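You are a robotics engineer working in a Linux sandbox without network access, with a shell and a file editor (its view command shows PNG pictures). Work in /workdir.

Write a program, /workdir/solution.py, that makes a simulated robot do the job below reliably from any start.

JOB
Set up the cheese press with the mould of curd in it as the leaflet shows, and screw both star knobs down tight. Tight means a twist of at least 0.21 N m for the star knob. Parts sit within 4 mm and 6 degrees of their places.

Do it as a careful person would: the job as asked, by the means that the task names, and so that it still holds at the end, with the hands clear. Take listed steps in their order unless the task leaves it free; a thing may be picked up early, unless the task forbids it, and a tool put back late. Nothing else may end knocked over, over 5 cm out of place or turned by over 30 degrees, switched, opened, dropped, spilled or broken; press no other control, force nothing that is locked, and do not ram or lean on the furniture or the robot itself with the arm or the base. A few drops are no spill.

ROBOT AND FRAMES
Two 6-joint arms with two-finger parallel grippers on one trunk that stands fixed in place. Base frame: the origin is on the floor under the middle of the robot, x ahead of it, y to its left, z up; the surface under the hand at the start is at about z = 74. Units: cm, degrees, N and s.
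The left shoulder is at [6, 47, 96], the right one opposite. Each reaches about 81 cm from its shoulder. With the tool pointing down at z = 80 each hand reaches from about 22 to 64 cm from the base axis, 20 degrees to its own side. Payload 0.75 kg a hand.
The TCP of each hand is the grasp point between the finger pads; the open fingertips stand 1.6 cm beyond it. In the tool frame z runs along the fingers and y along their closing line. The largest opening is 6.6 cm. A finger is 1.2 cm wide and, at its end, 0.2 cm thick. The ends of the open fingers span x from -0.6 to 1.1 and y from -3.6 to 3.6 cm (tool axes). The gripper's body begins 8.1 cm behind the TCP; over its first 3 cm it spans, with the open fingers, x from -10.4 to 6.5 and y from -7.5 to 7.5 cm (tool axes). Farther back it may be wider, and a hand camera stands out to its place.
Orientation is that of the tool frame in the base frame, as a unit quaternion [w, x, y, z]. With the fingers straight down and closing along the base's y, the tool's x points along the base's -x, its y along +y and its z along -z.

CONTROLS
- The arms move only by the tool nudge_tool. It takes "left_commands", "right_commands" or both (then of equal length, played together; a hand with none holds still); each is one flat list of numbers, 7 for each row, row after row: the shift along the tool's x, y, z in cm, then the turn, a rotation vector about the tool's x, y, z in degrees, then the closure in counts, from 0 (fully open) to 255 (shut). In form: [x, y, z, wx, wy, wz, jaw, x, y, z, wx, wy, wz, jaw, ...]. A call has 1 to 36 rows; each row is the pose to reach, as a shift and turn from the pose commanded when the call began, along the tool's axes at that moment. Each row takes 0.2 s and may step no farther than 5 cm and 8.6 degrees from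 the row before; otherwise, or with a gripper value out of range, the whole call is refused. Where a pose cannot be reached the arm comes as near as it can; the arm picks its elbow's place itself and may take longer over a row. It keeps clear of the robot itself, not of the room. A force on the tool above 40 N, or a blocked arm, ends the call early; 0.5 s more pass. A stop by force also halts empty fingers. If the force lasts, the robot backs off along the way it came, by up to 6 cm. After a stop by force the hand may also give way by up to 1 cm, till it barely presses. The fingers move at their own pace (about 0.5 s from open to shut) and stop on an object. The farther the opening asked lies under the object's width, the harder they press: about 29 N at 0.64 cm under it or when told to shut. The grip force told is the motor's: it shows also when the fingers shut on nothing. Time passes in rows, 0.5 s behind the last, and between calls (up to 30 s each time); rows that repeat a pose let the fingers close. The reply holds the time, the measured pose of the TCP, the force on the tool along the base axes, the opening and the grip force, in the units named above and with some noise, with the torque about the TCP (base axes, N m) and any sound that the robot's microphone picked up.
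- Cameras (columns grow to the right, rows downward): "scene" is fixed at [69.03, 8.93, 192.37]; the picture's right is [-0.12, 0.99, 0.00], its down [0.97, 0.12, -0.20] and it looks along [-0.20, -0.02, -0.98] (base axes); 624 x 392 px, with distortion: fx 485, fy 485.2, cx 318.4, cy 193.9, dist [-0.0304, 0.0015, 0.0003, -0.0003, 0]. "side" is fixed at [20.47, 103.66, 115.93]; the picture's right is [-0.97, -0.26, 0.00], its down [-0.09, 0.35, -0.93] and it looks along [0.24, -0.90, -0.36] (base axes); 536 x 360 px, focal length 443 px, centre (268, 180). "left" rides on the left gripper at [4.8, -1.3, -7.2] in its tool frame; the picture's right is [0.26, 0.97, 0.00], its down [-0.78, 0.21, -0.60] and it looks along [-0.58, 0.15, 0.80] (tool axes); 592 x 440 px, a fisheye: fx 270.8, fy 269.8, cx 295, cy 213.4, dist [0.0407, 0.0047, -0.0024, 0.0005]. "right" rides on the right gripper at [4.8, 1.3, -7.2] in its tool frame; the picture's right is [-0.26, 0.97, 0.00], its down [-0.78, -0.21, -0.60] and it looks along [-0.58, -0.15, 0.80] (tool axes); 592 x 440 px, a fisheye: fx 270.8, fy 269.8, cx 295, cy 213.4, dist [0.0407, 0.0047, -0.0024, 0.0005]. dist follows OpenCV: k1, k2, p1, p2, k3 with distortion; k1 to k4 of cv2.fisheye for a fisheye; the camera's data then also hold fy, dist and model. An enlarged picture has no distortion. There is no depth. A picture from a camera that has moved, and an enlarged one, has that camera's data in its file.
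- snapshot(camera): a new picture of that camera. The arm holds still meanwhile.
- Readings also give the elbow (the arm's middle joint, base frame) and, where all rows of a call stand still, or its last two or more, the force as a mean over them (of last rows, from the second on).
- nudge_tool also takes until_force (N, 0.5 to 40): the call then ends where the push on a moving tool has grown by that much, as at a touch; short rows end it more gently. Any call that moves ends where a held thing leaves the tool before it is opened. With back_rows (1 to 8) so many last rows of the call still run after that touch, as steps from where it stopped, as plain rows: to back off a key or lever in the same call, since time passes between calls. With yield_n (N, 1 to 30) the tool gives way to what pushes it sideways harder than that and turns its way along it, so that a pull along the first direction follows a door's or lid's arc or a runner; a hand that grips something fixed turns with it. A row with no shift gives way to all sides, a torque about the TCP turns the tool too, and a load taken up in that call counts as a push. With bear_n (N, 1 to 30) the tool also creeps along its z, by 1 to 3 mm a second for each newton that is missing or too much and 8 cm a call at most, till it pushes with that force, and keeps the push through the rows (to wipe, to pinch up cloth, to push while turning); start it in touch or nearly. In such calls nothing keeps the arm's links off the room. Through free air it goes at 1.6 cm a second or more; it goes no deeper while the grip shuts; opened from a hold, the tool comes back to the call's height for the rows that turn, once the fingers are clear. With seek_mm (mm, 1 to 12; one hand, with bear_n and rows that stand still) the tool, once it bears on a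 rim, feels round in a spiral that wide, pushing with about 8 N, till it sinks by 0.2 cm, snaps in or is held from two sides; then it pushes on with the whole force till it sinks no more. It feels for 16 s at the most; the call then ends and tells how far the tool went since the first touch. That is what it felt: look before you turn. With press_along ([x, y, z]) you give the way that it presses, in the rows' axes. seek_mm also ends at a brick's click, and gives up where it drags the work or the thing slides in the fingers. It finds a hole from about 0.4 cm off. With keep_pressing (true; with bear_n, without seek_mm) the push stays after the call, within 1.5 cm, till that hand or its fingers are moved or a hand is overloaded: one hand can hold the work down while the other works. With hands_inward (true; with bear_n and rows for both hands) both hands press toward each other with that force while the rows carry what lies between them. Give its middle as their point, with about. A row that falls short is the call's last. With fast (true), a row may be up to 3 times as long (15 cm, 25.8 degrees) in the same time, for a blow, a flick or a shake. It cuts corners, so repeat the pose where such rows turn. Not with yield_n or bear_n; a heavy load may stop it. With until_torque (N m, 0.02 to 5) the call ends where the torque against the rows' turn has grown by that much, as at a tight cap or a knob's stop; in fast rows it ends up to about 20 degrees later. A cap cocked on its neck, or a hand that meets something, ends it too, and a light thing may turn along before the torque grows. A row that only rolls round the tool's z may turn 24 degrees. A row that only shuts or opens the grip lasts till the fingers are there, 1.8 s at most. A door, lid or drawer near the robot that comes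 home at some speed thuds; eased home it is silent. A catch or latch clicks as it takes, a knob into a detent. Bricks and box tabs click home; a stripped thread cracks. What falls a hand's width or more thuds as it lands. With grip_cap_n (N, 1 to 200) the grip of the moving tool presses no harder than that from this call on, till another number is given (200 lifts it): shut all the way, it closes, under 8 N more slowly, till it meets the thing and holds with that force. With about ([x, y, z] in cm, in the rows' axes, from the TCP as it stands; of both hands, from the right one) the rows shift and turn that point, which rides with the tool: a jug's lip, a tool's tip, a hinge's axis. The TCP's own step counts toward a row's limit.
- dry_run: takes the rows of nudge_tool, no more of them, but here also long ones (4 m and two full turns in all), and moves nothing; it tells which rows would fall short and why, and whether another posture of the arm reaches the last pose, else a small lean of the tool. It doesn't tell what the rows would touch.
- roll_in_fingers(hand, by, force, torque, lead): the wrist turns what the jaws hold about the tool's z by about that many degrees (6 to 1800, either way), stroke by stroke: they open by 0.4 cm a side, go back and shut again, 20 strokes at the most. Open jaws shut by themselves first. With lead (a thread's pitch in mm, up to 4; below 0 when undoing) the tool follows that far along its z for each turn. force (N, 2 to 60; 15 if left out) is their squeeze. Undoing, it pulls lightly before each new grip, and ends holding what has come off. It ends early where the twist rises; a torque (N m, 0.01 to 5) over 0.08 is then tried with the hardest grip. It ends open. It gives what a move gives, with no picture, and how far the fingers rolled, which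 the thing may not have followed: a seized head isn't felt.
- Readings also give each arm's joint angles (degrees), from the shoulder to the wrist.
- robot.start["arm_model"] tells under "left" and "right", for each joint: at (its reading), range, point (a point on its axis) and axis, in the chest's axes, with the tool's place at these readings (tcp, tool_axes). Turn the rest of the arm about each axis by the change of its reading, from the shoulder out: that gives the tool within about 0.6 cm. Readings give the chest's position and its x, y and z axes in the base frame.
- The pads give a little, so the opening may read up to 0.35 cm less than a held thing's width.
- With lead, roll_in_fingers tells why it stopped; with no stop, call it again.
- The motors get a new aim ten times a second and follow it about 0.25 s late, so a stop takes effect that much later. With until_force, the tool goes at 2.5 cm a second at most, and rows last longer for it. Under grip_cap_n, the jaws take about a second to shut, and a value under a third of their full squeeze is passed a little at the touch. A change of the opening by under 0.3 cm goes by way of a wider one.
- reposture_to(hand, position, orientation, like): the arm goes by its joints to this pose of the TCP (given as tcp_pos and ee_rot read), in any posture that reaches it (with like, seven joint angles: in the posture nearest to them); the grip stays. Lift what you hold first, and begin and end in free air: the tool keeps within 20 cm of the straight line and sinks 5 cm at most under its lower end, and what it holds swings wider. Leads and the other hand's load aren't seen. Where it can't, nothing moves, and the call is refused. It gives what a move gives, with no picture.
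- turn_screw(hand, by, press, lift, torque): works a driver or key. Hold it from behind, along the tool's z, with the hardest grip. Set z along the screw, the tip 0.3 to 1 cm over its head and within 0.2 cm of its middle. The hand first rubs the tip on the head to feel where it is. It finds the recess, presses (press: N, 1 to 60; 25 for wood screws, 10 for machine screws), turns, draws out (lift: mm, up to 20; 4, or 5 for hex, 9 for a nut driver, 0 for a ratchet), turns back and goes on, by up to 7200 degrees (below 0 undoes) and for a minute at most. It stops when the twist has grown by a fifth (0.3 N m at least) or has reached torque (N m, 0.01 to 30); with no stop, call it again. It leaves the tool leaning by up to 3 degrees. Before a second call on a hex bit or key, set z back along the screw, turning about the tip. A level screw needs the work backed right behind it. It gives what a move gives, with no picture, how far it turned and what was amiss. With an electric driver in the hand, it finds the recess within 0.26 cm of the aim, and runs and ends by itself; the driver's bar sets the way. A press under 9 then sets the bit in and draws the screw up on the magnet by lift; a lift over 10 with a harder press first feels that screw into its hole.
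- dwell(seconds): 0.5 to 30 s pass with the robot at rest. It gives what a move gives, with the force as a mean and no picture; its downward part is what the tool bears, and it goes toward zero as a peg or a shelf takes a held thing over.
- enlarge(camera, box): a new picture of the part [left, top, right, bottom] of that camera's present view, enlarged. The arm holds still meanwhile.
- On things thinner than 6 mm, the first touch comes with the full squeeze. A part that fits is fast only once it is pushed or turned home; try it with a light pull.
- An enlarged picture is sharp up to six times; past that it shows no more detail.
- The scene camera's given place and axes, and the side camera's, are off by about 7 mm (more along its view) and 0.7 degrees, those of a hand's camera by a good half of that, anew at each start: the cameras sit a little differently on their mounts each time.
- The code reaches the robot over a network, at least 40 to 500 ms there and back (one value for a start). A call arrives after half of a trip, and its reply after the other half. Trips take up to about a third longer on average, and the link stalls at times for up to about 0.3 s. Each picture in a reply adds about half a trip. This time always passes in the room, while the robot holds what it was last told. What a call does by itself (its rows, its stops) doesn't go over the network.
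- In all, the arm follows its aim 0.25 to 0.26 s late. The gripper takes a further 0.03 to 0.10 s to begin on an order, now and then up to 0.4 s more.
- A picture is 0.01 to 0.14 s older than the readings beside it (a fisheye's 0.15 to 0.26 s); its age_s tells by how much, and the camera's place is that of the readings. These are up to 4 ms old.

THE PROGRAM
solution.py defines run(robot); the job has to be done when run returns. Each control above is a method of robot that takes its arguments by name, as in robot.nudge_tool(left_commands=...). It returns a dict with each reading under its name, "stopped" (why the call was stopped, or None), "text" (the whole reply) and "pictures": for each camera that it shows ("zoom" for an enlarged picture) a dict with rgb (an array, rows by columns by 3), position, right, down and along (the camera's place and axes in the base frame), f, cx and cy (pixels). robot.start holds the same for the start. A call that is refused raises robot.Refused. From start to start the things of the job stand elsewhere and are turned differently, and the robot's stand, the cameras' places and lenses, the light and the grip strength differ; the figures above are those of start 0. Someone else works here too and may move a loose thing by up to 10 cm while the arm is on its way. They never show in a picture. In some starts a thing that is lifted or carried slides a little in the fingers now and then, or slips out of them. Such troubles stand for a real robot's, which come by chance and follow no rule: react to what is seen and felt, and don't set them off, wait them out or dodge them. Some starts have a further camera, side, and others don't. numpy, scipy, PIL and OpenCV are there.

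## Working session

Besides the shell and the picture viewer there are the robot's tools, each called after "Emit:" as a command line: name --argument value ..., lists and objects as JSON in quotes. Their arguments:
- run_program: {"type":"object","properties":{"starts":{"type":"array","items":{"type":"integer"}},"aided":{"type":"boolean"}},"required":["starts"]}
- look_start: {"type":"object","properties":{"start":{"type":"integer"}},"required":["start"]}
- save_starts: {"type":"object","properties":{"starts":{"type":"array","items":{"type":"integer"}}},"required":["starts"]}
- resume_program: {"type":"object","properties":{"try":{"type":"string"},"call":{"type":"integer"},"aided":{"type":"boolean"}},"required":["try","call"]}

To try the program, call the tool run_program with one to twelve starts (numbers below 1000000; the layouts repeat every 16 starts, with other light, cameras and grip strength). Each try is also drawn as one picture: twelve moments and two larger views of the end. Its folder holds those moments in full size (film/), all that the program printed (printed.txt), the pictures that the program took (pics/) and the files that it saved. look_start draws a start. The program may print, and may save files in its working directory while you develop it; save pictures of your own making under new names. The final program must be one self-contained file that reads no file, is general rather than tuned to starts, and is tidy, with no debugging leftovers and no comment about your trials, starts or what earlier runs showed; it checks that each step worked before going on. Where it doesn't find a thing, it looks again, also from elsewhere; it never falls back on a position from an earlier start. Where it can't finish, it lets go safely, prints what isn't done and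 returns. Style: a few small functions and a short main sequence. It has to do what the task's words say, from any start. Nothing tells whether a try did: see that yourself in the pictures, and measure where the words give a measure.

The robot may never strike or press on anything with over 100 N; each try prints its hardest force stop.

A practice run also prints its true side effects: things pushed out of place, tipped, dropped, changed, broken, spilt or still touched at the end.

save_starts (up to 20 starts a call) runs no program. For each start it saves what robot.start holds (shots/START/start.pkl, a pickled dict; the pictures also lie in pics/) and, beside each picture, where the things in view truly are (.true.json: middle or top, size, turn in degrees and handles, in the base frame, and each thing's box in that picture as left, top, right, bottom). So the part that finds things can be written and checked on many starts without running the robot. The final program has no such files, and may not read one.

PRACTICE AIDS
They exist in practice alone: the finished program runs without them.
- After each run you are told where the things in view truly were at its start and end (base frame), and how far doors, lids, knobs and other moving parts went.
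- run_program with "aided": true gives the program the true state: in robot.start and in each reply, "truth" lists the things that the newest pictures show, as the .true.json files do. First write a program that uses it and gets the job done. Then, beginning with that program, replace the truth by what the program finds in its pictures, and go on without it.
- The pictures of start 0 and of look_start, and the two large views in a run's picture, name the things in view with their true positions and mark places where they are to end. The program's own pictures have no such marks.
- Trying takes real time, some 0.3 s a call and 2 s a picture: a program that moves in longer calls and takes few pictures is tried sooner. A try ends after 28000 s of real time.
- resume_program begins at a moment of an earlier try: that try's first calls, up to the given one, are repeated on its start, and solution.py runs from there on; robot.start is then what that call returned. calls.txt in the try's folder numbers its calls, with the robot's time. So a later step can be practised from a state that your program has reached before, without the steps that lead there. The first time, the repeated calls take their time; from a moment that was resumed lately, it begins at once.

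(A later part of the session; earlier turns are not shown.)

```bash
cd /workdir; ls; ls src dev data runs; wc -l src/*.py
```

```text
data
dev
pics
runs
shots
solution.py
src
start0
data:
hand
parts
sv0
sv1
sv10
sv11
sv2
sv3
sv4
sv5
sv6
sv7
sv8
sv9

dev:
an1.py
an2.py
an3.py
base0.py
build.py
cam0.py
kin.py
lib.py
loc0.py
mont.py
rec.py
t_base.py
t_col.py
t_find.py
t_finger.py
t_parts.py
t_parts2.py
tools.py
tr.py
x_survey.py

runs:
002_start0
004_start0
005_start0
006_start0
007_start0
008_start0
008_start16
009_start0
009_start16
010_start0
010_start1
010_start10
010_start11
010_start2
010_start3
010_start4
010_start5
010_start6
010_start7
010_start8
010_start9

src:
a_geometry.py
b_shapes.py
c_parts.py
d_vision.py
e_table.py
f_survey.py
g_arm.py
   84 src/a_geometry.py
  103 src/b_shapes.py
  137 src/c_parts.py
  161 src/d_vision.py
  132 src/e_table.py
   98 src/f_survey.py
  201 src/g_arm.py
  916 total
```

```bash
cd /workdir; cat src/a_geometry.py src/b_shapes.py src/c_parts.py
```

```text
"""Sets up the cheese press as its leaflet shows and screws both star knobs tight.

Lengths are in cm and angles in degrees. A pose is a 4 x 4 matrix in the frame of a map of
the table's wood grain, which also tells the hand cameras where they truly are.
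"""
import itertools
from functools import cached_property, lru_cache

import cv2
import numpy as np
from numpy.linalg import inv, norm
from scipy.optimize import least_squares
from scipy.spatial.transform import Rotation

cv2.setNumThreads(1)
TABLE = 74.0
RANDOM = np.random.default_rng(0)


class Trouble(Exception):
    """A step did not work out."""


# ---------------------------------------------------------------- poses

def pose(place=(0, 0, 0), axes=np.eye(3)):
    place, axes = np.asarray(place, float), np.asarray(axes, float)
    T = np.zeros(np.broadcast_shapes(place.shape[:-1], axes.shape[:-2]) + (4, 4))
    T[..., :3, :3], T[..., :3, 3], T[..., 3, 3] = axes, place, 1
    return T


def shift(x=0, y=0, z=0):
    return pose(np.stack(np.broadcast_arrays(x, y, z), -1))


def turn(axis, angle):
    i, j = {"x": (1, 2), "y": (2, 0), "z": (0, 1)}[axis]
    angle = np.radians(angle)
    T = np.tile(np.eye(4), np.shape(angle) + (1, 1))
    T[..., i, i] = T[..., j, j] = np.cos(angle)
    T[..., j, i], T[..., i, j] = np.sin(angle), -np.sin(angle)
    return T


def motion(step):
    """The pose for a shift and a rotation vector, six numbers in all."""
    step = np.asarray(step, float)
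    return pose(step[..., :3], Rotation.from_rotvec(step[..., 3:], degrees=True).as_matrix())


def as_step(T):
    return np.concatenate([T[..., :3, 3], Rotation.from_matrix(T[..., :3, :3]).as_rotvec(degrees=True)], -1)


def between(A, B):
    """The step from pose A to pose B, along the axes of A."""
    return as_step(inv(A) @ B)


def carry(T, points):
    return points @ np.swapaxes(T[..., :3, :3], -1, -2) + (T[:3, 3] if T.ndim == 2 else T[:, None, :3, 3])


def heading(T):
    return np.degrees(np.arctan2(T[1, 0] - T[0, 1], T[0, 0] + T[1, 1]))


def slant(T):
    return np.degrees(np.arccos(np.clip(T[2, 2], -1, 1)))


def upright(T):
    return pose(T[:3, 3]) @ turn("z", heading(T))


def unit(v):
    return v / np.maximum(norm(v, axis=-1, keepdims=True), 1e-9)


def wrap(angle, period=360):
    return (angle + period / 2) % period - period / 2


# ---------------------------------------------------------------- shapes

class Shape:
    """Solids, which hide and obstruct, and the edges that a camera sees of them."""

    def __init__(self, spacing=0.5, detail=0.015):
        self.spacing, self.detail = spacing, detail
        self.solids = np.zeros((0, 13), np.float32)
        self.edges = np.zeros((0, 7))
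        self.points = np.zeros((0, 3))

    def wire(self, path, radius=0.0, seen=True):
        """An edge along a path, or both outlines of a round bar along it."""
        path = np.asarray(path, float)
        way = np.r_[0, np.cumsum(norm(np.diff(path, axis=0), axis=1))]
        count = max(2, int(way[-1] / self.spacing))
        at = (np.arange(count) + 0.5) / count * way[-1]
        along = lambda s: np.stack([np.interp(s, way, column) for column in path.T], -1)
        radii = np.interp(at, way, np.broadcast_to(radius, way.shape))
        samples = np.c_[along(at), unit(along(at + 0.02) - along(at - 0.02)), radii]
        self.points = np.r_[self.points, samples[:, :3]]
        if seen:
            self.edges = np.r_[self.edges, samples, samples[radii > 0] * [1, 1, 1, 1, 1, 1, -1]]
        return self

    def outline(self, x, y, z, a, b, r, seen=True):
        """A level rectangle with half sides a and b and corners of radius r."""
        angle = np.radians(np.arange(4)[:, None] * 90 + np.linspace(0.01, 89.99, 13)).ravel()
        c, s = np.cos(angle), np.sin(angle)
        path = np.c_[x + np.sign(c) * (a - r) + r * c, y + np.sign(s) * (b - r) + r * s, z + 0 * c]
        return self.wire(np.r_[path, path[:1]], seen=seen)

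    def taper(self, low, high, wall=0.0, seen="low high side"):
        """The solid between two outlines; with a wall it is hollow."""
        self.solids = np.r_[self.solids, np.float32([[*low, *high, wall]])]
        self.outline(*low, seen="low" in seen).outline(*high, seen="high" in seen)
        if wall:
            self.outline(*high[:3], *np.maximum(np.array(high[3:]) - wall, 0), seen="high" in seen)
        corners = {tuple((x + i * (a - r), y + j * (b - r), z) for x, y, z, a, b, r in (low, high))
                   for i in (-1, 1) for j in (-1, 1)}
        for corner in sorted(corners):
            self.wire(corner, (low[5], high[5]), seen="side" in seen)
        return self

    def box(self, a, b, z0, z1, r=0.0, at=(0, 0), **more):
        return self.taper((*at, z0, a, b, r), (*at, z1, a, b, r), **more)

    def round(self, r, z0, z1, top=None, at=(0, 0), **more):
        return self.taper((*at, z0, r, r, r), (*at, z1, *[top or r] * 3), **more)

    def ring(self, r, z, at=(0, 0)):
        return self.outline(*at, z, r, r, r)

    @cached_property
    def middle(self):
        return (self.points.max(0) + self.points.min(0)) / 2

    @cached_property
    def half(self):
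        return np.ptp(self.points, axis=0) / 2 + 0.2

    @cached_property
    def probes(self):
        """The outermost points, thinned out."""
        points = self.points[np.argsort(-norm(self.points - self.middle, axis=1))]
        return points[np.unique(points // 0.9, axis=0, return_index=True)[1]]

    def distance(self, points, within):
        """The distance of points from the solids, where it is less than `within`."""
        result = np.full(len(points), within, np.float32)
        near = np.all(abs(points - self.middle) < self.half + within, 1)
        px, py, pz = np.float32(points[near].T[:, :, None])
        low, high, wall = self.solids.T[:6, None], self.solids.T[6:12, None], self.solids[:, 12]
        x, y, _, a, b, r = low + np.clip((pz - low[2]) / (high[2] - low[2]), 0, 1) * (high - low)
        corner = lambda u, v: np.hypot(np.maximum(u, 0), np.maximum(v, 0)) + np.minimum(np.maximum(u, v), 0)
        side = corner(abs(px - x) - a + r, abs(py - y) - b + r) - r
        side = np.where(wall > 0, abs(side + wall / 2) - wall / 2, side)
        result[near] = corner(side, np.maximum(low[2] - pz, pz - high[2])).min(1, initial=within)
        return result


def clearance(shape, poses, other, place, within):
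    """The gaps between a shape at some poses and another shape, where they are less than `within`."""
    relative, gaps = inv(place) @ poses, np.full(len(poses), float(within))
    near = np.all(abs(carry(relative, shape.middle[None])[:, 0] - other.middle) < other.half + norm(shape.half) + within, 1)
    if near.any():
        for a, b, T in ((shape, other, relative[near]), (other, shape, inv(relative[near]))):
            found = b.distance(carry(T, a.probes).reshape(-1, 3), within).reshape(len(T), -1)
            gaps[near] = np.minimum(gaps[near], found.min(1))
    return gaps


def in_sight(points, eye, solids):
    """Which points no solid hides from the eye; solids are given as shape, pose and margin."""
    steps = np.minimum(0.9 * 1.09 ** np.arange(40) - 0.85, norm(eye - points, axis=1)[:, None] - 3.5)
    trace = points[:, None] + steps[..., None] * unit(eye - points)[:, None]
    free = np.ones(len(points), bool)
    for shape, place, margin in solids:
        gaps = shape.distance(carry(inv(place), trace[free].reshape(-1, 3)), margin + 0.1)
        free[free] = gaps.reshape(-1, 40).min(1) > margin
    return free


# ---------------------------------------------------------------- the parts; x is the long side, z = 0 the foot

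PLATE_TOP, ROD_TOP, ROD_SPAN = 2.9, 22.5, 10.0
SIDES = (-1, 1)


def base_shape():
    shape = Shape(0.4).box(12.97, 7.97, 0.4, PLATE_TOP, 0.2)
    for k in SIDES:
        at = (k * ROD_SPAN, 0)
        shape.round(0.89, PLATE_TOP, 3.4, at=at, seen="high side").round(0.37, 3.4, ROD_TOP - 0.1, at=at, seen="side")
        shape.round(0.37, ROD_TOP - 0.1, ROD_TOP, 0.31, at=at, seen="high")
        for at in ((4 * k, 5.95), (4 * k, -5.95), (7.45 * k, 0)):
            shape.round(0.4, PLATE_TOP, 3.6, at=at, seen="side").round(0.4, 3.6, 4.15, 0.12, at=at, seen="side high")
    return shape


def grid_shape():
    shape = Shape(0.4).box(6.55, 5.05, 0, 0.7)
    for k in SIDES:
        shape.box(0.22, 1.5, 0.7, 4.18, at=(5.88 * k, 0), seen="high side")
        for at in ((3.25 * k, 3.25), (3.25 * k, -3.25)):
            shape.round(0.4, 0.7, 1.4, at=at, seen="side").round(0.4, 1.4, 2.1, 0.1, at=at, seen="")
    for k in range(-4, 5, 2):
        shape.outline(1.1 * k, 0, 0.7, 0.195, 4.0, 0)
    return shape


def knob_shape():
    shape = Shape(0.12).round(0.88, 0, 1.1, seen="low side").round(1.42, 1.1, 2.08, seen="")
    angle = np.radians(np.arange(0, 361, 5))
    rim = (1.565 + 0.145 * np.cos(6 * angle))[:, None] * np.c_[np.cos(angle), np.sin(angle)]
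    for z in (1.09, 2.07):
        shape.wire(np.c_[rim, 0 * angle + z])
    for lobe in rim[:-1:12]:
        shape.round(0.45, 1.1, 2.08, at=lobe * (1 - 0.45 / 1.71), seen="side")
    return shape


def board_shape():
    shape = Shape(0.4).box(5.5, 8, 0, 0.8)
    for k in SIDES:
        shape.round(0.9, 0.8, 1.8, at=(2.5 * k, -0.5), seen="side")
        shape.round(0.36, 0.8, 2.4, at=(2.5 * k, -5.5), seen="side high")
    return shape


def finger_shape(width):
    """The two fingers in the tool's frame, without their roots."""
    shape = Shape(0.25)
    for k in SIDES:
        shape.taper((-0.13, k * (width / 2 + 1.56), -3.5, 1.89, 1.0, 0), (0.35, k * (width / 2 + 0.05), 1.6, 0.5, 0.05, 0),
                    seen="high side")
    return shape


@lru_cache(maxsize=64)
def hand_shape(width, side):
    """The fingers with their roots, the rail, the cameras and the wrist."""
    shape = finger_shape(width)
    shape.spacing = 1.0
    for k in SIDES:
        shape.taper((0.1, k * (width / 2 + 1.9), -5.0, 2.6, 1.15, 0), (-0.1, k * (width / 2 + 1.56), -3.4, 1.95, 1.0, 0), seen="")
        shape.box(2.7, 1.15, -8.1, -5.0, 0.3, (0.15, k * (width / 2 + 1.9)), seen="")
    shape.box(2.4, 7.5, -11.1, -8.1, seen="").box(3.2, 3.2, -HAND - 2, -11.1, 1.5, seen="")
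    shape.box(1.4, 1.3, -10.0, -7.1, at=(5.2, -1.4 if side == "left" else 1.4), seen="")
    return shape.box(2.6, 2.3, -14, -8.1, at=(-7.9, 0), seen="")


HAND = 19.97
FOREARM_SHAPE = Shape(1.5).box(17, 3.2, -3.2, 3.2, 1.0, (15, 0))
BASE, GRID, KNOB, BOARD = base_shape(), grid_shape(), knob_shape(), board_shape()
PAN = Shape(0.4).box(6.97, 5.48, 0, 2.4, 0.6, wall=0.24, seen="low high").box(6.8, 5.3, 0, 0.25, 0.6, seen="")
MOULD = Shape(0.3).round(4.1, 0, 7.2, wall=0.24).round(3.82, 0, 5.1, seen="")
FOLLOWER = Shape(0.25).round(3.6, 0, 0.69).round(1.1, 0.69, 3.8, seen="high side").round(1.1, 3.8, 4, 0.9, seen="high")
BLOCK = Shape(0.25).round(2.4, 0, 5.6)
BAR = Shape(0.3).box(12, 2, 0, 1.97).ring(0.5, 1.97, (ROD_SPAN, 0)).ring(0.5, 1.97, (-ROD_SPAN, 0))
SPRING = Shape(0.15, detail=0.07).round(0.77, 0.1, 3.17)
WASHER = Shape(0.12).round(1.4, 0, 0.5).ring(0.58, 0.5)
LEAFLET = Shape(1.0).taper((9.6, 0, 0, 9.6, 21, 0), (13.6, 0, 26.5, 0.2, 21, 0), seen="low side")
STAND = Shape(2.0).box(9, 70, 0, 9.5, at=(9, 0))
SPINS = np.arange(0, 360, 15)


class Kind:
    """A kind of thing: its shape, its looks from above, and how it may be gripped.

    `period` is the turn after which it looks the same, 0 if it is round. `colour` is that of
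    its `face` (half sides, corner radius, height) against the table. `holds` lists the places
    for the pads (x, y, z, heading of the tool); there the thing is `thick`, and the fingertips
    reach `beyond` that place.
    """

    def __init__(self, name, shape, period, colour, face, holds=(), thick=0.0, beyond=0.8):
        self.name, self.shape, self.period, self.colour, self.face = name, shape, period, colour, face
        self.holds, self.thick, self.beyond = np.array(holds, float), thick, beyond
        self.radius = norm(shape.half[:2]) if period > 60 else shape.half[0]


def all_round(height, spins=SPINS):
    return [(0, 0, height, spin) for spin in spins]


def along(places, y, height):
    return [(x, y, height, spin) for x in places for spin in (0, 180)]


def across(x, places, height):
    return [(x, y, height, spin) for y in places for spin in (90, 270)]


KINDS = {kind.name: kind for kind in (
    Kind("base", BASE, 180, (-0.36, -0.34, 0.42), (13, 8, 0.2, PLATE_TOP)),
    Kind("leaflet", LEAFLET, 360, (0.42, -0.33, 0.42), (7, 21, 0, 6.2)),
    Kind("peg board", BOARD, 360, (-0.72, 0.03, -0.12), (5.5, 8, 0, 0.8)),
    Kind("draining grid", GRID, 180, (-0.42, -0.82, 0.77), (6.55, 5.05, 0, 0.7),
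         across(5.88, [0], 3.1) + across(-5.88, [0], 3.1), 0.5, 1.0),
    Kind("follower", FOLLOWER, 0, (-0.39, -0.98, 0.84), (3.6, 3.6, 3.6, 0.7), all_round(3.0), 2.2),
    Kind("whey pan", PAN, 180, (0.25, -0.29, 0.3), (7, 5.5, 0.6, 2.0),
         [hold for k in SIDES for hold in along([-3, 0, 3], 5.36 * k, 1.75) + across(6.85 * k, [-2.5, 0, 2.5], 1.75)], 0.3),
    Kind("cross bar", BAR, 180, (0.23, -0.2, 0.14), (12, 2, 0, 2), along(range(-6, 7, 2), 0, 1.3), 4.0, 0.7),
    Kind("mould", MOULD, 0, (0.22, -0.34, 0.28), (4.1, 4.1, 4.1, 6.5),
         [(3.95 * np.cos(np.radians(a)), 3.95 * np.sin(np.radians(a)), 6.55, a + 90 * k) for a in SPINS for k in SIDES], 0.3),
    Kind("pressing block", BLOCK, 0, (0.3, -0.22, 0.2), (2.4, 2.4, 2.4, 5.6), all_round(4.2), 4.8, 1.0),
    Kind("star knob", KNOB, 60, (-1.08, -0.23, 0.35), (1.5, 1.5, 1.5, 2.1), all_round(1.6, range(0, 360, 60)), 3.1, 0.6),
    Kind("washer", WASHER, 0, (-0.45, -0.09, -0.8), (1.4, 1.4, 1.4, 0.5), all_round(0.25), 2.8, 0.5),
    Kind("spring", SPRING, 0, (0.0, -0.27, 0.35), (0.8, 0.8, 0.8, 1.7), all_round(2.2), 1.6))}


class Thing:
    """One thing in the room."""

    def __init__(self, kind, place):
        self.kind, self.name, self.shape, self.pose = kind, kind.name, kind.shape, place
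        self.fitted = False
```

```bash
cd /workdir; cat src/d_vision.py src/e_table.py src/f_survey.py
```

```text
# ---------------------------------------------------------------- pictures

def blur(image, sigma):
    return cv2.GaussianBlur(image, (0, 0), sigma)


class View:
    """A picture, with the lens and the pose of its camera."""

    def __init__(self, picture):
        self.rgb = np.ascontiguousarray(picture["rgb"][..., :3])
        axes = np.array([picture["right"], picture["down"], picture["along"]]).T
        self.pose = pose(picture["position"], Rotation.from_matrix(axes).as_matrix())
        self.focal = np.array([picture["f"], picture.get("fy", picture["f"])])
        self.centre = np.array([picture["cx"], picture["cy"]])
        self.fisheye = picture.get("model") == "fisheye"
        self.dist = picture.get("dist", [0] * 5)
        self.size = np.array(self.rgb.shape[1::-1])

    def project(self, points):
        X, k = (points - self.pose[:3, 3]) @ self.pose[:3, :3], self.dist
        if self.fisheye:
            r = np.hypot(X[..., :1], X[..., 1:2])
            t = np.arctan2(r, X[..., 2:])
            xy = X[..., :2] * t * np.polyval([*k[3::-1], 1], np.minimum(t * t, 2.5)) / np.maximum(r, 1e-9)
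        else:
            xy = X[..., :2] / np.maximum(X[..., 2:], 1e-3)
            r2 = (xy * xy).sum(-1, keepdims=True)
            skew = np.array([k[3], k[2]])
            xy = xy * (np.polyval([k[4], k[1], k[0], 1], np.minimum(r2, 2)) + 2 * (xy @ skew)[..., None]) + r2 * skew
        return xy * self.focal + self.centre

    def shows(self, pixels, border=3):
        inside = np.all((pixels > border) & (pixels < self.size - 1 - border), -1)
        return inside & (norm(pixels - self.centre, axis=-1) < 1.15 * self.focal[0]) if self.fisheye else inside

    def frame(self, points, border=4):
        """The box of the picture that holds these points."""
        pixels = self.project(points)
        box = np.r_[pixels.min(0) - border, pixels.max(0) + border]
        return np.clip(box, 0, np.tile(self.size, 2)).astype(int).tolist()


def sample(image, pixels):
    flat = np.float32(pixels).reshape(len(pixels), -1, 2)
    return cv2.remap(image, flat, None, cv2.INTER_LINEAR, borderMode=cv2.BORDER_REPLICATE).reshape(
        pixels.shape[:-1] + image.shape[2:])


# ---------------------------------------------------------------- fitting shapes to pictures

def visible_edges(bodies, view, others, most=450):
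    """Points and directions of the edges of placed shapes that a view shows."""
    eye = view.pose[:3, 3]
    points = np.concatenate([carry(T, shape.edges[:, :3]) for shape, T in bodies])
    tangents = np.concatenate([shape.edges[:, 3:6] @ T[:3, :3].T for shape, T in bodies])
    points += np.concatenate([shape.edges[:, 6:] for shape, _ in bodies]) * unit(np.cross(tangents, points - eye))
    keep = view.shows(view.project(points)) & (norm(np.cross(tangents, unit(points - eye)), axis=1) > 0.15)
    nearness = keep / norm(points - eye, axis=1) ** 2
    keep &= np.arange(len(keep)) * 0.618 % 1 * nearness.sum() < 1.5 * most * nearness
    keep[keep] = in_sight(points[keep], eye, [*others, *[(shape, T, -0.03) for shape, T in bodies]])
    return points[keep], tangents[keep]


def edge_profiles(view, points, tangents, moves, span, detail):
    """How strongly the picture shows each edge when moved across itself, step by step.

    Also gives the steps by which each of the moves carries each edge.
    """
    pixels = view.project(points)
    along = unit(view.project(points + 0.01 * tangents) - pixels)
    across = along[:, ::-1] * [1, -1]
    slopes = np.stack([((view.project(carry(M, points)) - pixels) * across).sum(1) for M in moves], 1) * 100
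    depth = norm(points - view.pose[:3, 3], axis=1) / view.focal[0]
    step = max(0.8, detail / np.median(depth), np.percentile(norm(slopes, axis=1), 85) * span / 20)
    grid = (np.arange(-22, 23)[:, None, None] * across[:, None, None]
            + np.array([-1.5, 0, 1.5])[:, None] * along[:, None, None])
    shrink = min(1.0, 1.5 / step)
    image = np.log(np.float32(view.rgb) + 20)
    image = blur(cv2.resize(image, None, fx=shrink, fy=shrink, interpolation=cv2.INTER_AREA), 0.6 * step * shrink)
    colours = sample(image, (pixels[:, None, None] + step * grid + 0.5) * shrink - 0.5)
    mean = colours.mean(2)
    strength = norm(mean[:, 2:] - mean[:, :-2], axis=-1)
    crosswise = norm(colours[:, 1:-1, 2] - colours[:, 1:-1, 0], axis=-1) / 1.5
    strength = np.maximum(strength - 0.7 * crosswise, 0)
    return strength, slopes / step


def edge_peaks(strength):
    """For each step of a profile the nearest edge, and a score that peaks at clear edges."""
    left, mid, right = strength[:, :-2], strength[:, 1:-1], strength[:, 2:]
    rival = cv2.dilate(np.float32(mid), np.ones((1, 7)))
    weight = np.where((mid >= left) & (mid > right) & (mid > 0.3 * rival), mid ** 2 / (mid ** 2 + 0.07 ** 2), 0)
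    place = np.arange(-20, 21) + np.clip((right - left) / (2 * (2 * mid - left - right) + 1e-6), -0.5, 0.5)
    score = np.zeros_like(mid)
    nearest = np.zeros_like(mid)
    for offset in range(-3, 4):
        there = np.roll(place, offset, 1)
        value = np.roll(weight, offset, 1) * np.exp(-0.5 * ((there - np.arange(-20, 21)) / 1.2) ** 2)
        nearest = np.where(value > score, there, nearest)
        score = np.maximum(score, value)
    return score, nearest


def best_shift(score, slopes, start, span):
    """The move, in units of its spread, that lays most edges on edges of the picture."""
    rows, count = np.arange(len(score)) * 41, slopes.shape[1]
    weight = min(1.0, 150 / len(score))
    tries = RANDOM.normal(size=(1500, count)) * span / 2.5
    tries[0] = 0
    for scale in (0.12, 0.07, 0.04, 0.02, 0):
        steps = np.rint(tries @ slopes.T).astype(int)
        merit = weight * np.where(abs(steps) <= 20, score.ravel()[rows + np.clip(steps, -20, 20) + 20], 0).sum(1)
        best = tries[np.argsort(0.7 * ((tries + start) ** 2).sum(1) - merit)[:12]]
        tries = np.r_[best, np.repeat(best, 30, 0) + RANDOM.normal(size=(360, count)) * span * scale]
    return best[0]


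def settle(score, nearest, slopes, start, move):
    """Refines a move by least squares; also gives each edge's score and the move's covariance."""
    rows = np.arange(len(score))
    for _ in range(6):
        steps = slopes @ move
        index = np.clip(np.rint(steps).astype(int), -20, 20) + 20
        weight = score[rows, index] * min(1.0, 150 / len(score))
        normal = slopes.T @ (slopes * weight[:, None]) + np.eye(len(move))
        move = np.linalg.solve(normal, slopes.T @ (weight * nearest[rows, index]) - start)
    return move, score[rows, index], inv(normal)


class Fit:
    """The motion that lays the edges of some placed shapes on those in the pictures.

    `spread` says how far they may be off, along and about the axes of the pose `frame`, as six
    numbers or as a covariance; `others` lists what may stand in front of them.
    """

    def __init__(self, bodies, spread, frame, views, others=()):
        basis = np.diag(spread)[np.nonzero(spread)] if np.ndim(spread) == 1 else np.linalg.cholesky(spread).T
        moved = lambda units: frame @ motion(units @ basis) @ inv(frame)
        detail, total = max(shape.detail for shape, _ in bodies), np.zeros(len(basis))
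        self.change, self.match, self.count = np.eye(4), 0.0, 0
        for span in (3, 1, 0.33, 0.1):
            placed = [(shape, self.change @ T) for shape, T in bodies]
            moves = moved(total + 0.01 * np.eye(len(basis))) @ inv(self.change)
            seen = [(view, *visible_edges(placed, view, others)) for view in views]
            found = [edge_profiles(*edges, moves, span, detail) for edges in seen if len(edges[1]) > 3]
            if not found:
                self.change, self.match, self.count = np.eye(4), 0.0, 0
                break
            strength, slopes = map(np.concatenate, zip(*found))
            score, nearest = edge_peaks(strength)
            move, scores, covariance = settle(score, nearest, slopes, total, best_shift(score, slopes, total, span))
            total = total + move
            self.change, self.match, self.count = moved(total), scores.mean(), len(scores)
            self.chance, self.covariance = score.mean(), basis.T @ covariance @ basis
            if np.percentile(norm(slopes, axis=1), 85) * span < 15:
                break
        self.pose = self.change @ bodies[0][1]


# ---------------------------------------------------------------- the table as a map

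def wood(rgb):
    r, g, b = np.moveaxis(blur(np.float32(rgb), 1.0) + 1, -1, 0)
    hue = (g - b) / np.maximum(r - b, 1)
    return (r > 90) & (r - b > 0.17 * r) & (hue > 0.25) & (hue < 0.66)


def grain(rgb, valid):
    """The fine pattern of the wood, freed of light and shade."""
    weight = np.float32(valid)
    mean = lambda image, sigma: blur(image * weight, sigma) / np.maximum(blur(weight, sigma), 1e-3)
    light = np.log(np.float32(rgb[..., 1]) + rgb[..., 2] + 20)
    detail = mean(light, 0.9) - mean(light, 4.5)
    return np.clip(detail / np.sqrt(mean(detail * detail, 9) + 0.004 ** 2), -2, 2) * weight


def from_above(view, image, corner, cells, cell):
    """The image as it lies on the table, on a grid of cells along x and y."""
    x, y = [start + cell * (4 * np.arange(-1, count // 4 + 2) + 1.5) for start, count in zip(corner, cells)]
    pixels = np.float32(view.project(np.stack(np.broadcast_arrays(x[:, None], y, TABLE), -1)))
    pixels = cv2.resize(pixels, None, fx=4, fy=4)[4:4 + cells[0], 4:4 + cells[1]]
    return cv2.remap(image, pixels, None, cv2.INTER_LINEAR)


def mosaic(views, images, corner, cells, cell):
    """Joins images made from the views; each cell comes from the view that has it most central."""
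    result, best = None, np.zeros(cells, np.float32)
    for view, image in zip(views, images):
        inner = cv2.distanceTransform(np.pad(np.ones(view.size[::-1] - 2, np.uint8), 1), cv2.DIST_L1, 3)
        inner = from_above(view, inner, corner, cells, cell)
        result = image * 0 if result is None else result
        result[inner > best] = image[inner > best]
        best = np.maximum(best, inner)
    return result


def grain_from_above(view, corner, cells, cell):
    valid = cv2.erode(np.uint8(wood(view.rgb)) * 255, np.ones((5, 5)), borderValue=0)
    rgb, valid = [from_above(view, image, corner, cells, cell) for image in (view.rgb, valid)]
    return grain(rgb, valid > 250)


def patch_offset(patch, window):
    """Where a patch of grain lies in a window, from its middle, and how sharply."""
    used = np.float32(patch != 0)
    energy = cv2.matchTemplate(window * window, used, cv2.TM_CCORR) + 0.05 * used.sum()
    fit = cv2.matchTemplate(window, patch, cv2.TM_CCORR) / np.sqrt((patch * patch).sum() * energy)
    i, j = np.unravel_index(fit.argmax(), fit.shape)
    if fit[i, j] < 0.45 or min(i, j) == 0 or max(i, j) == len(fit) - 1:
        return None
    q = fit[i - 1:i + 2, j - 1:j + 2]
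    mixed = (q[2, 0] + q[0, 2] - q[0, 0] - q[2, 2]) / 4
    curve = np.array([[2 * q[1, 1] - q[0, 1] - q[2, 1], mixed], [mixed, 2 * q[1, 1] - q[1, 0] - q[1, 2]]])
    values, vectors = np.linalg.eigh(curve)
    if values[0] < 1e-4:
        return None
    fine = np.linalg.solve(curve, np.array([q[2, 1] - q[0, 1], q[1, 2] - q[1, 0]]) / 2)
    sharpness = (vectors * np.sqrt(values * used.mean() * 4 / (1.05 - fit[i, j]))).T
    return np.array([i, j]) - len(fit) // 2 + np.clip(fine, -1.5, 1.5), sharpness


def agreed_motion(A, b, spread):
    """Solves the pairs of equations A x = b that agree; gives x, its covariance and their count."""
    prior = np.diag(1 / np.square(spread))
    AA, Ab = np.einsum("nik,nil->nkl", A, A), np.einsum("nik,ni->nk", A, b)
    picks = RANDOM.integers(0, len(A), (400, 3))
    tries = np.linalg.solve(AA[picks].sum(1) + prior, Ab[picks].sum(1)[..., None])[..., 0]
    misses = ((A @ tries.T - b[..., None]) ** 2).sum(1)
    x = tries[(np.minimum(misses, 4).sum(0) + 0.5 * (tries @ prior * tries).sum(1)).argmin()]
    for _ in range(8):
        misses = ((A @ x - b) ** 2).sum(1)
        weight = 1 / (1 + misses) ** 2
        normal = (AA * weight[:, None, None]).sum(0) + prior
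        x = np.linalg.solve(normal, weight @ Ab)
    return x, inv(normal), (misses < 2).sum()


class TableMap:
    """The wood grain as the scene camera sees it."""
    CORNER, CELLS, CELL = np.array([12.0, -72.0]), (780, 1440), 0.1

    def __init__(self, views):
        grid = self.CORNER, self.CELLS, self.CELL
        self.grain = mosaic(views, (grain_from_above(view, *grid) for view in views), *grid)

    def matches(self, view, size, reach, shrink):
        """Places on the table as the view has them, their offsets on the map and their weights."""
        eye, height = view.pose[:2, 3], view.pose[2, 3] - TABLE
        span = min(20 + 0.7 * height, 40)
        middle = (eye + 0.4 * span * view.pose[:2, 2] - self.CORNER) / self.CELL
        low, high = [np.clip(middle + k * span / self.CELL, 0, self.CELLS).astype(int) for k in (-1, 1)]
        corner = self.CORNER + low * self.CELL
        seen = grain_from_above(view, corner, high - low, self.CELL)
        known = self.grain[low[0]:high[0], low[1]:high[1]]
        if shrink > 1:
            seen, known = [blur(image, 0.6 * shrink)[::shrink, ::shrink] for image in (seen, known)]
        cell = self.CELL * shrink
        n, m = int(size / cell), int(reach / cell)
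        known, found = np.pad(known, m), []
        for i, j in itertools.product(*[range(0, count - n, n * 3 // 4) for count in seen.shape]):
            patch = seen[i:i + n, j:j + n]
            if np.count_nonzero(patch) < 0.4 * n * n:
                continue
            place = corner + (np.array([i, j]) + np.argwhere(patch).mean(0)) * cell
            match = norm(place - eye) < 4.5 * height and patch_offset(patch, known[i:i + n + 2 * m, j:j + n + 2 * m])
            if match:
                found.append((place, match[0] * cell, match[1] / cell))
        return [np.array(column) for column in zip(*found)]

    def locate(self, view, rough):
        """Corrects the pose of a view. Gives its covariance (base axes), or None and no change."""
        first = view.pose
        spread = [1.5] * 3 + [4.5] * 3 if rough else [0.5] * 3 + [1.2] * 3
        for stage in [(8, 5, 2)] * rough + [(7, 1.8, 2), (5, 0.7, 1)] + [(5, 0.4, 1)] * rough:
            found = self.matches(view, *stage)
            if not found or len(found[0]) < 6:
                view.pose = first
                return None
            places, offsets, weights = found
            rays = np.c_[places, np.full(len(places), TABLE)] - view.pose[:3, 3]
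            moves = [np.broadcast_to(axis, rays.shape) for axis in np.eye(3)]
            moves = np.stack(moves + [np.radians(np.cross(axis, rays)) for axis in np.eye(3)], -1)
            slopes = moves[:, :2] - (rays[:, :2] / rays[:, 2:])[..., None] * moves[:, 2:]
            x, covariance, count = agreed_motion(weights @ slopes, (weights @ offsets[..., None])[..., 0], spread)
            view.pose = pose(view.pose[:3, 3]) @ motion(x) @ pose(axes=view.pose[:3, :3])
        if count < 8:
            view.pose = first
            return None
        return covariance


# ---------------------------------------------------------------- finding things

def screens(things, margin=0.05):
    return [(thing.shape, thing.pose, margin) for thing in things]


def colours(rgb):
    """Brightness, redness and blueness, as logarithms."""
    light = np.log(blur(np.float32(rgb), 0.8) + 20)
    return np.stack([light.mean(-1), light[..., 0] - light[..., 1], light[..., 2] - light[..., 1]], -1)


def face_points(kind):
    """Points on the upper face of a kind of thing, and points just around it."""
    a, b, r, height = kind.face
    spacing, rim = (a + b) / 7, 0.5 + 0.04 * a
    on, around = Shape(spacing), Shape(spacing).outline(0, 0, 0, a + rim, b + rim, r + rim)
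    for scale in (0.85, 0.55):
        on.outline(0, 0, 0, a * scale, b * scale, r * scale)
    place = shift(3.15, 0, height) @ turn("y", -63) if kind.name == "leaflet" else shift(z=height)
    return carry(place, on.points), carry(place, around.points)


def rest_height(kind, place, things):
    """The height of what lies under a thing."""
    for thing in things:
        x, y = carry(inv(thing.pose), np.r_[place[:2], TABLE])[:2]
        a, b, _, height = thing.kind.face
        if thing.name == "peg board" and kind.name == "washer" and np.hypot(abs(x) - 2.5, y + 0.5) < 1.5:
            return TABLE + 1.8
        if thing.name in ("peg board", "base") and kind.radius < 3 and abs(x) < a - 0.3 and abs(y) < b - 0.3:
            return TABLE + height
    return TABLE


class Survey:
    """The colours on the table, as seen from one place."""
    CORNER, CELLS, CELL = TableMap.CORNER, (390, 720), 0.2

    def __init__(self, views):
        self.views, self.eye = views, views[0].pose[:3, 3]
        grid = self.CORNER, self.CELLS, self.CELL
        images = (colours(view.rgb) for view in views)
        images = (image - np.median(image[wood(view.rgb)], 0) for view, image in zip(views, images))
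        self.colours = mosaic(views, (from_above(view, image, *grid) for view, image in zip(views, images)), *grid)

    def scores(self, kind, places, headings, likeness):
        """How well the kind's face covers its colour at each of these places and headings."""
        means = []
        for points in face_points(kind):
            points = carry(turn("z", headings), points)[None] + places[:, None, None] - self.eye
            cells = (points[..., :2] * (TABLE - self.eye[2]) / points[..., 2:] + self.eye[:2] - self.CORNER) / self.CELL
            means.append(sample(likeness, cells[..., ::-1]).mean(-1))
        return means[0] - 0.6 * means[1]

    def guesses(self, kind, things):
        """Poses at which the colours suggest such a thing, the likeliest first, with their scores."""
        tolerance = np.array([0.25, 0.05, 0.08]) + abs(np.array(kind.colour)) * [0.1, 0.15, 0.2]
        likeness = np.float32(np.exp(-0.25 * (((self.colours - kind.colour) / tolerance) ** 2).sum(-1)))
        size = min(kind.face[:2])
        stride = int(np.clip(size, 1, 5))
        cells = np.argwhere(blur(likeness, size * 2)[::stride, ::stride] > 0.25) * stride
        middle = face_points(kind)[0].mean(0)
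        share = 1 - middle[2] / (self.eye[2] - TABLE)
        places = self.eye[:2] + (self.CORNER + cells * self.CELL - self.eye[:2]) * share - middle[:2]
        places = np.c_[places, np.full(len(places), TABLE)][(places[:, 0] > 17) & (abs(places[:, 1]) < 68)]
        headings = np.arange(-24, 25, 4) if kind.name == "leaflet" else np.arange(0, 180 if kind.period > 60 else 1, 6)
        if not len(places):
            return
        scores = np.concatenate([self.scores(kind, part, headings, likeness)
                                 for part in np.array_split(places, len(places) // 200 + 1)])
        for _ in range(40):
            i, j = np.unravel_index(scores.argmax(), scores.shape)
            score, place = scores[i, j], places[i].copy()
            if score < 0.2:
                return
            scores[norm(places - place, axis=1) < size + 1] = 0
            lift = rest_height(kind, place, things) - TABLE
            place += lift * (self.eye - place) / (self.eye - place)[2]
            if in_sight((place + middle + [0, 0, 0.3])[None], self.eye, screens(things, 0.3))[0]:
                yield pose(place) @ turn("z", headings[j]), score

    def find(self, kind, things):
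        """The likeliest thing of a kind that is not among the known things, or None."""
        found = []
        for guess, score in itertools.islice(self.guesses(kind, things), 3):
            if found and score < 0.7 * found[0][1]:
                break
            spins = {60: (0, 20, 40), 360: (0, 180) if kind.name == "peg board" else (0,)}.get(kind.period, (0,))
            spread = [0.5, 0.5, 0, 0, 0, {0: 0, 60: 8}.get(kind.period, 3)]
            for spin in spins:
                fit = Fit([(kind.shape, guess @ turn("z", spin))], spread, guess, self.views, screens(things))
                found.append((score + fit.match, score, fit))
        _, score, fit = max(found, key=lambda entry: entry[0], default=(0, 0, None))
        self.last = [(round(float(s), 2), round(float(f.match), 2)) for _, s, f in found]
        return Thing(kind, fit.pose) if fit and fit.match > 0.4 else None
```

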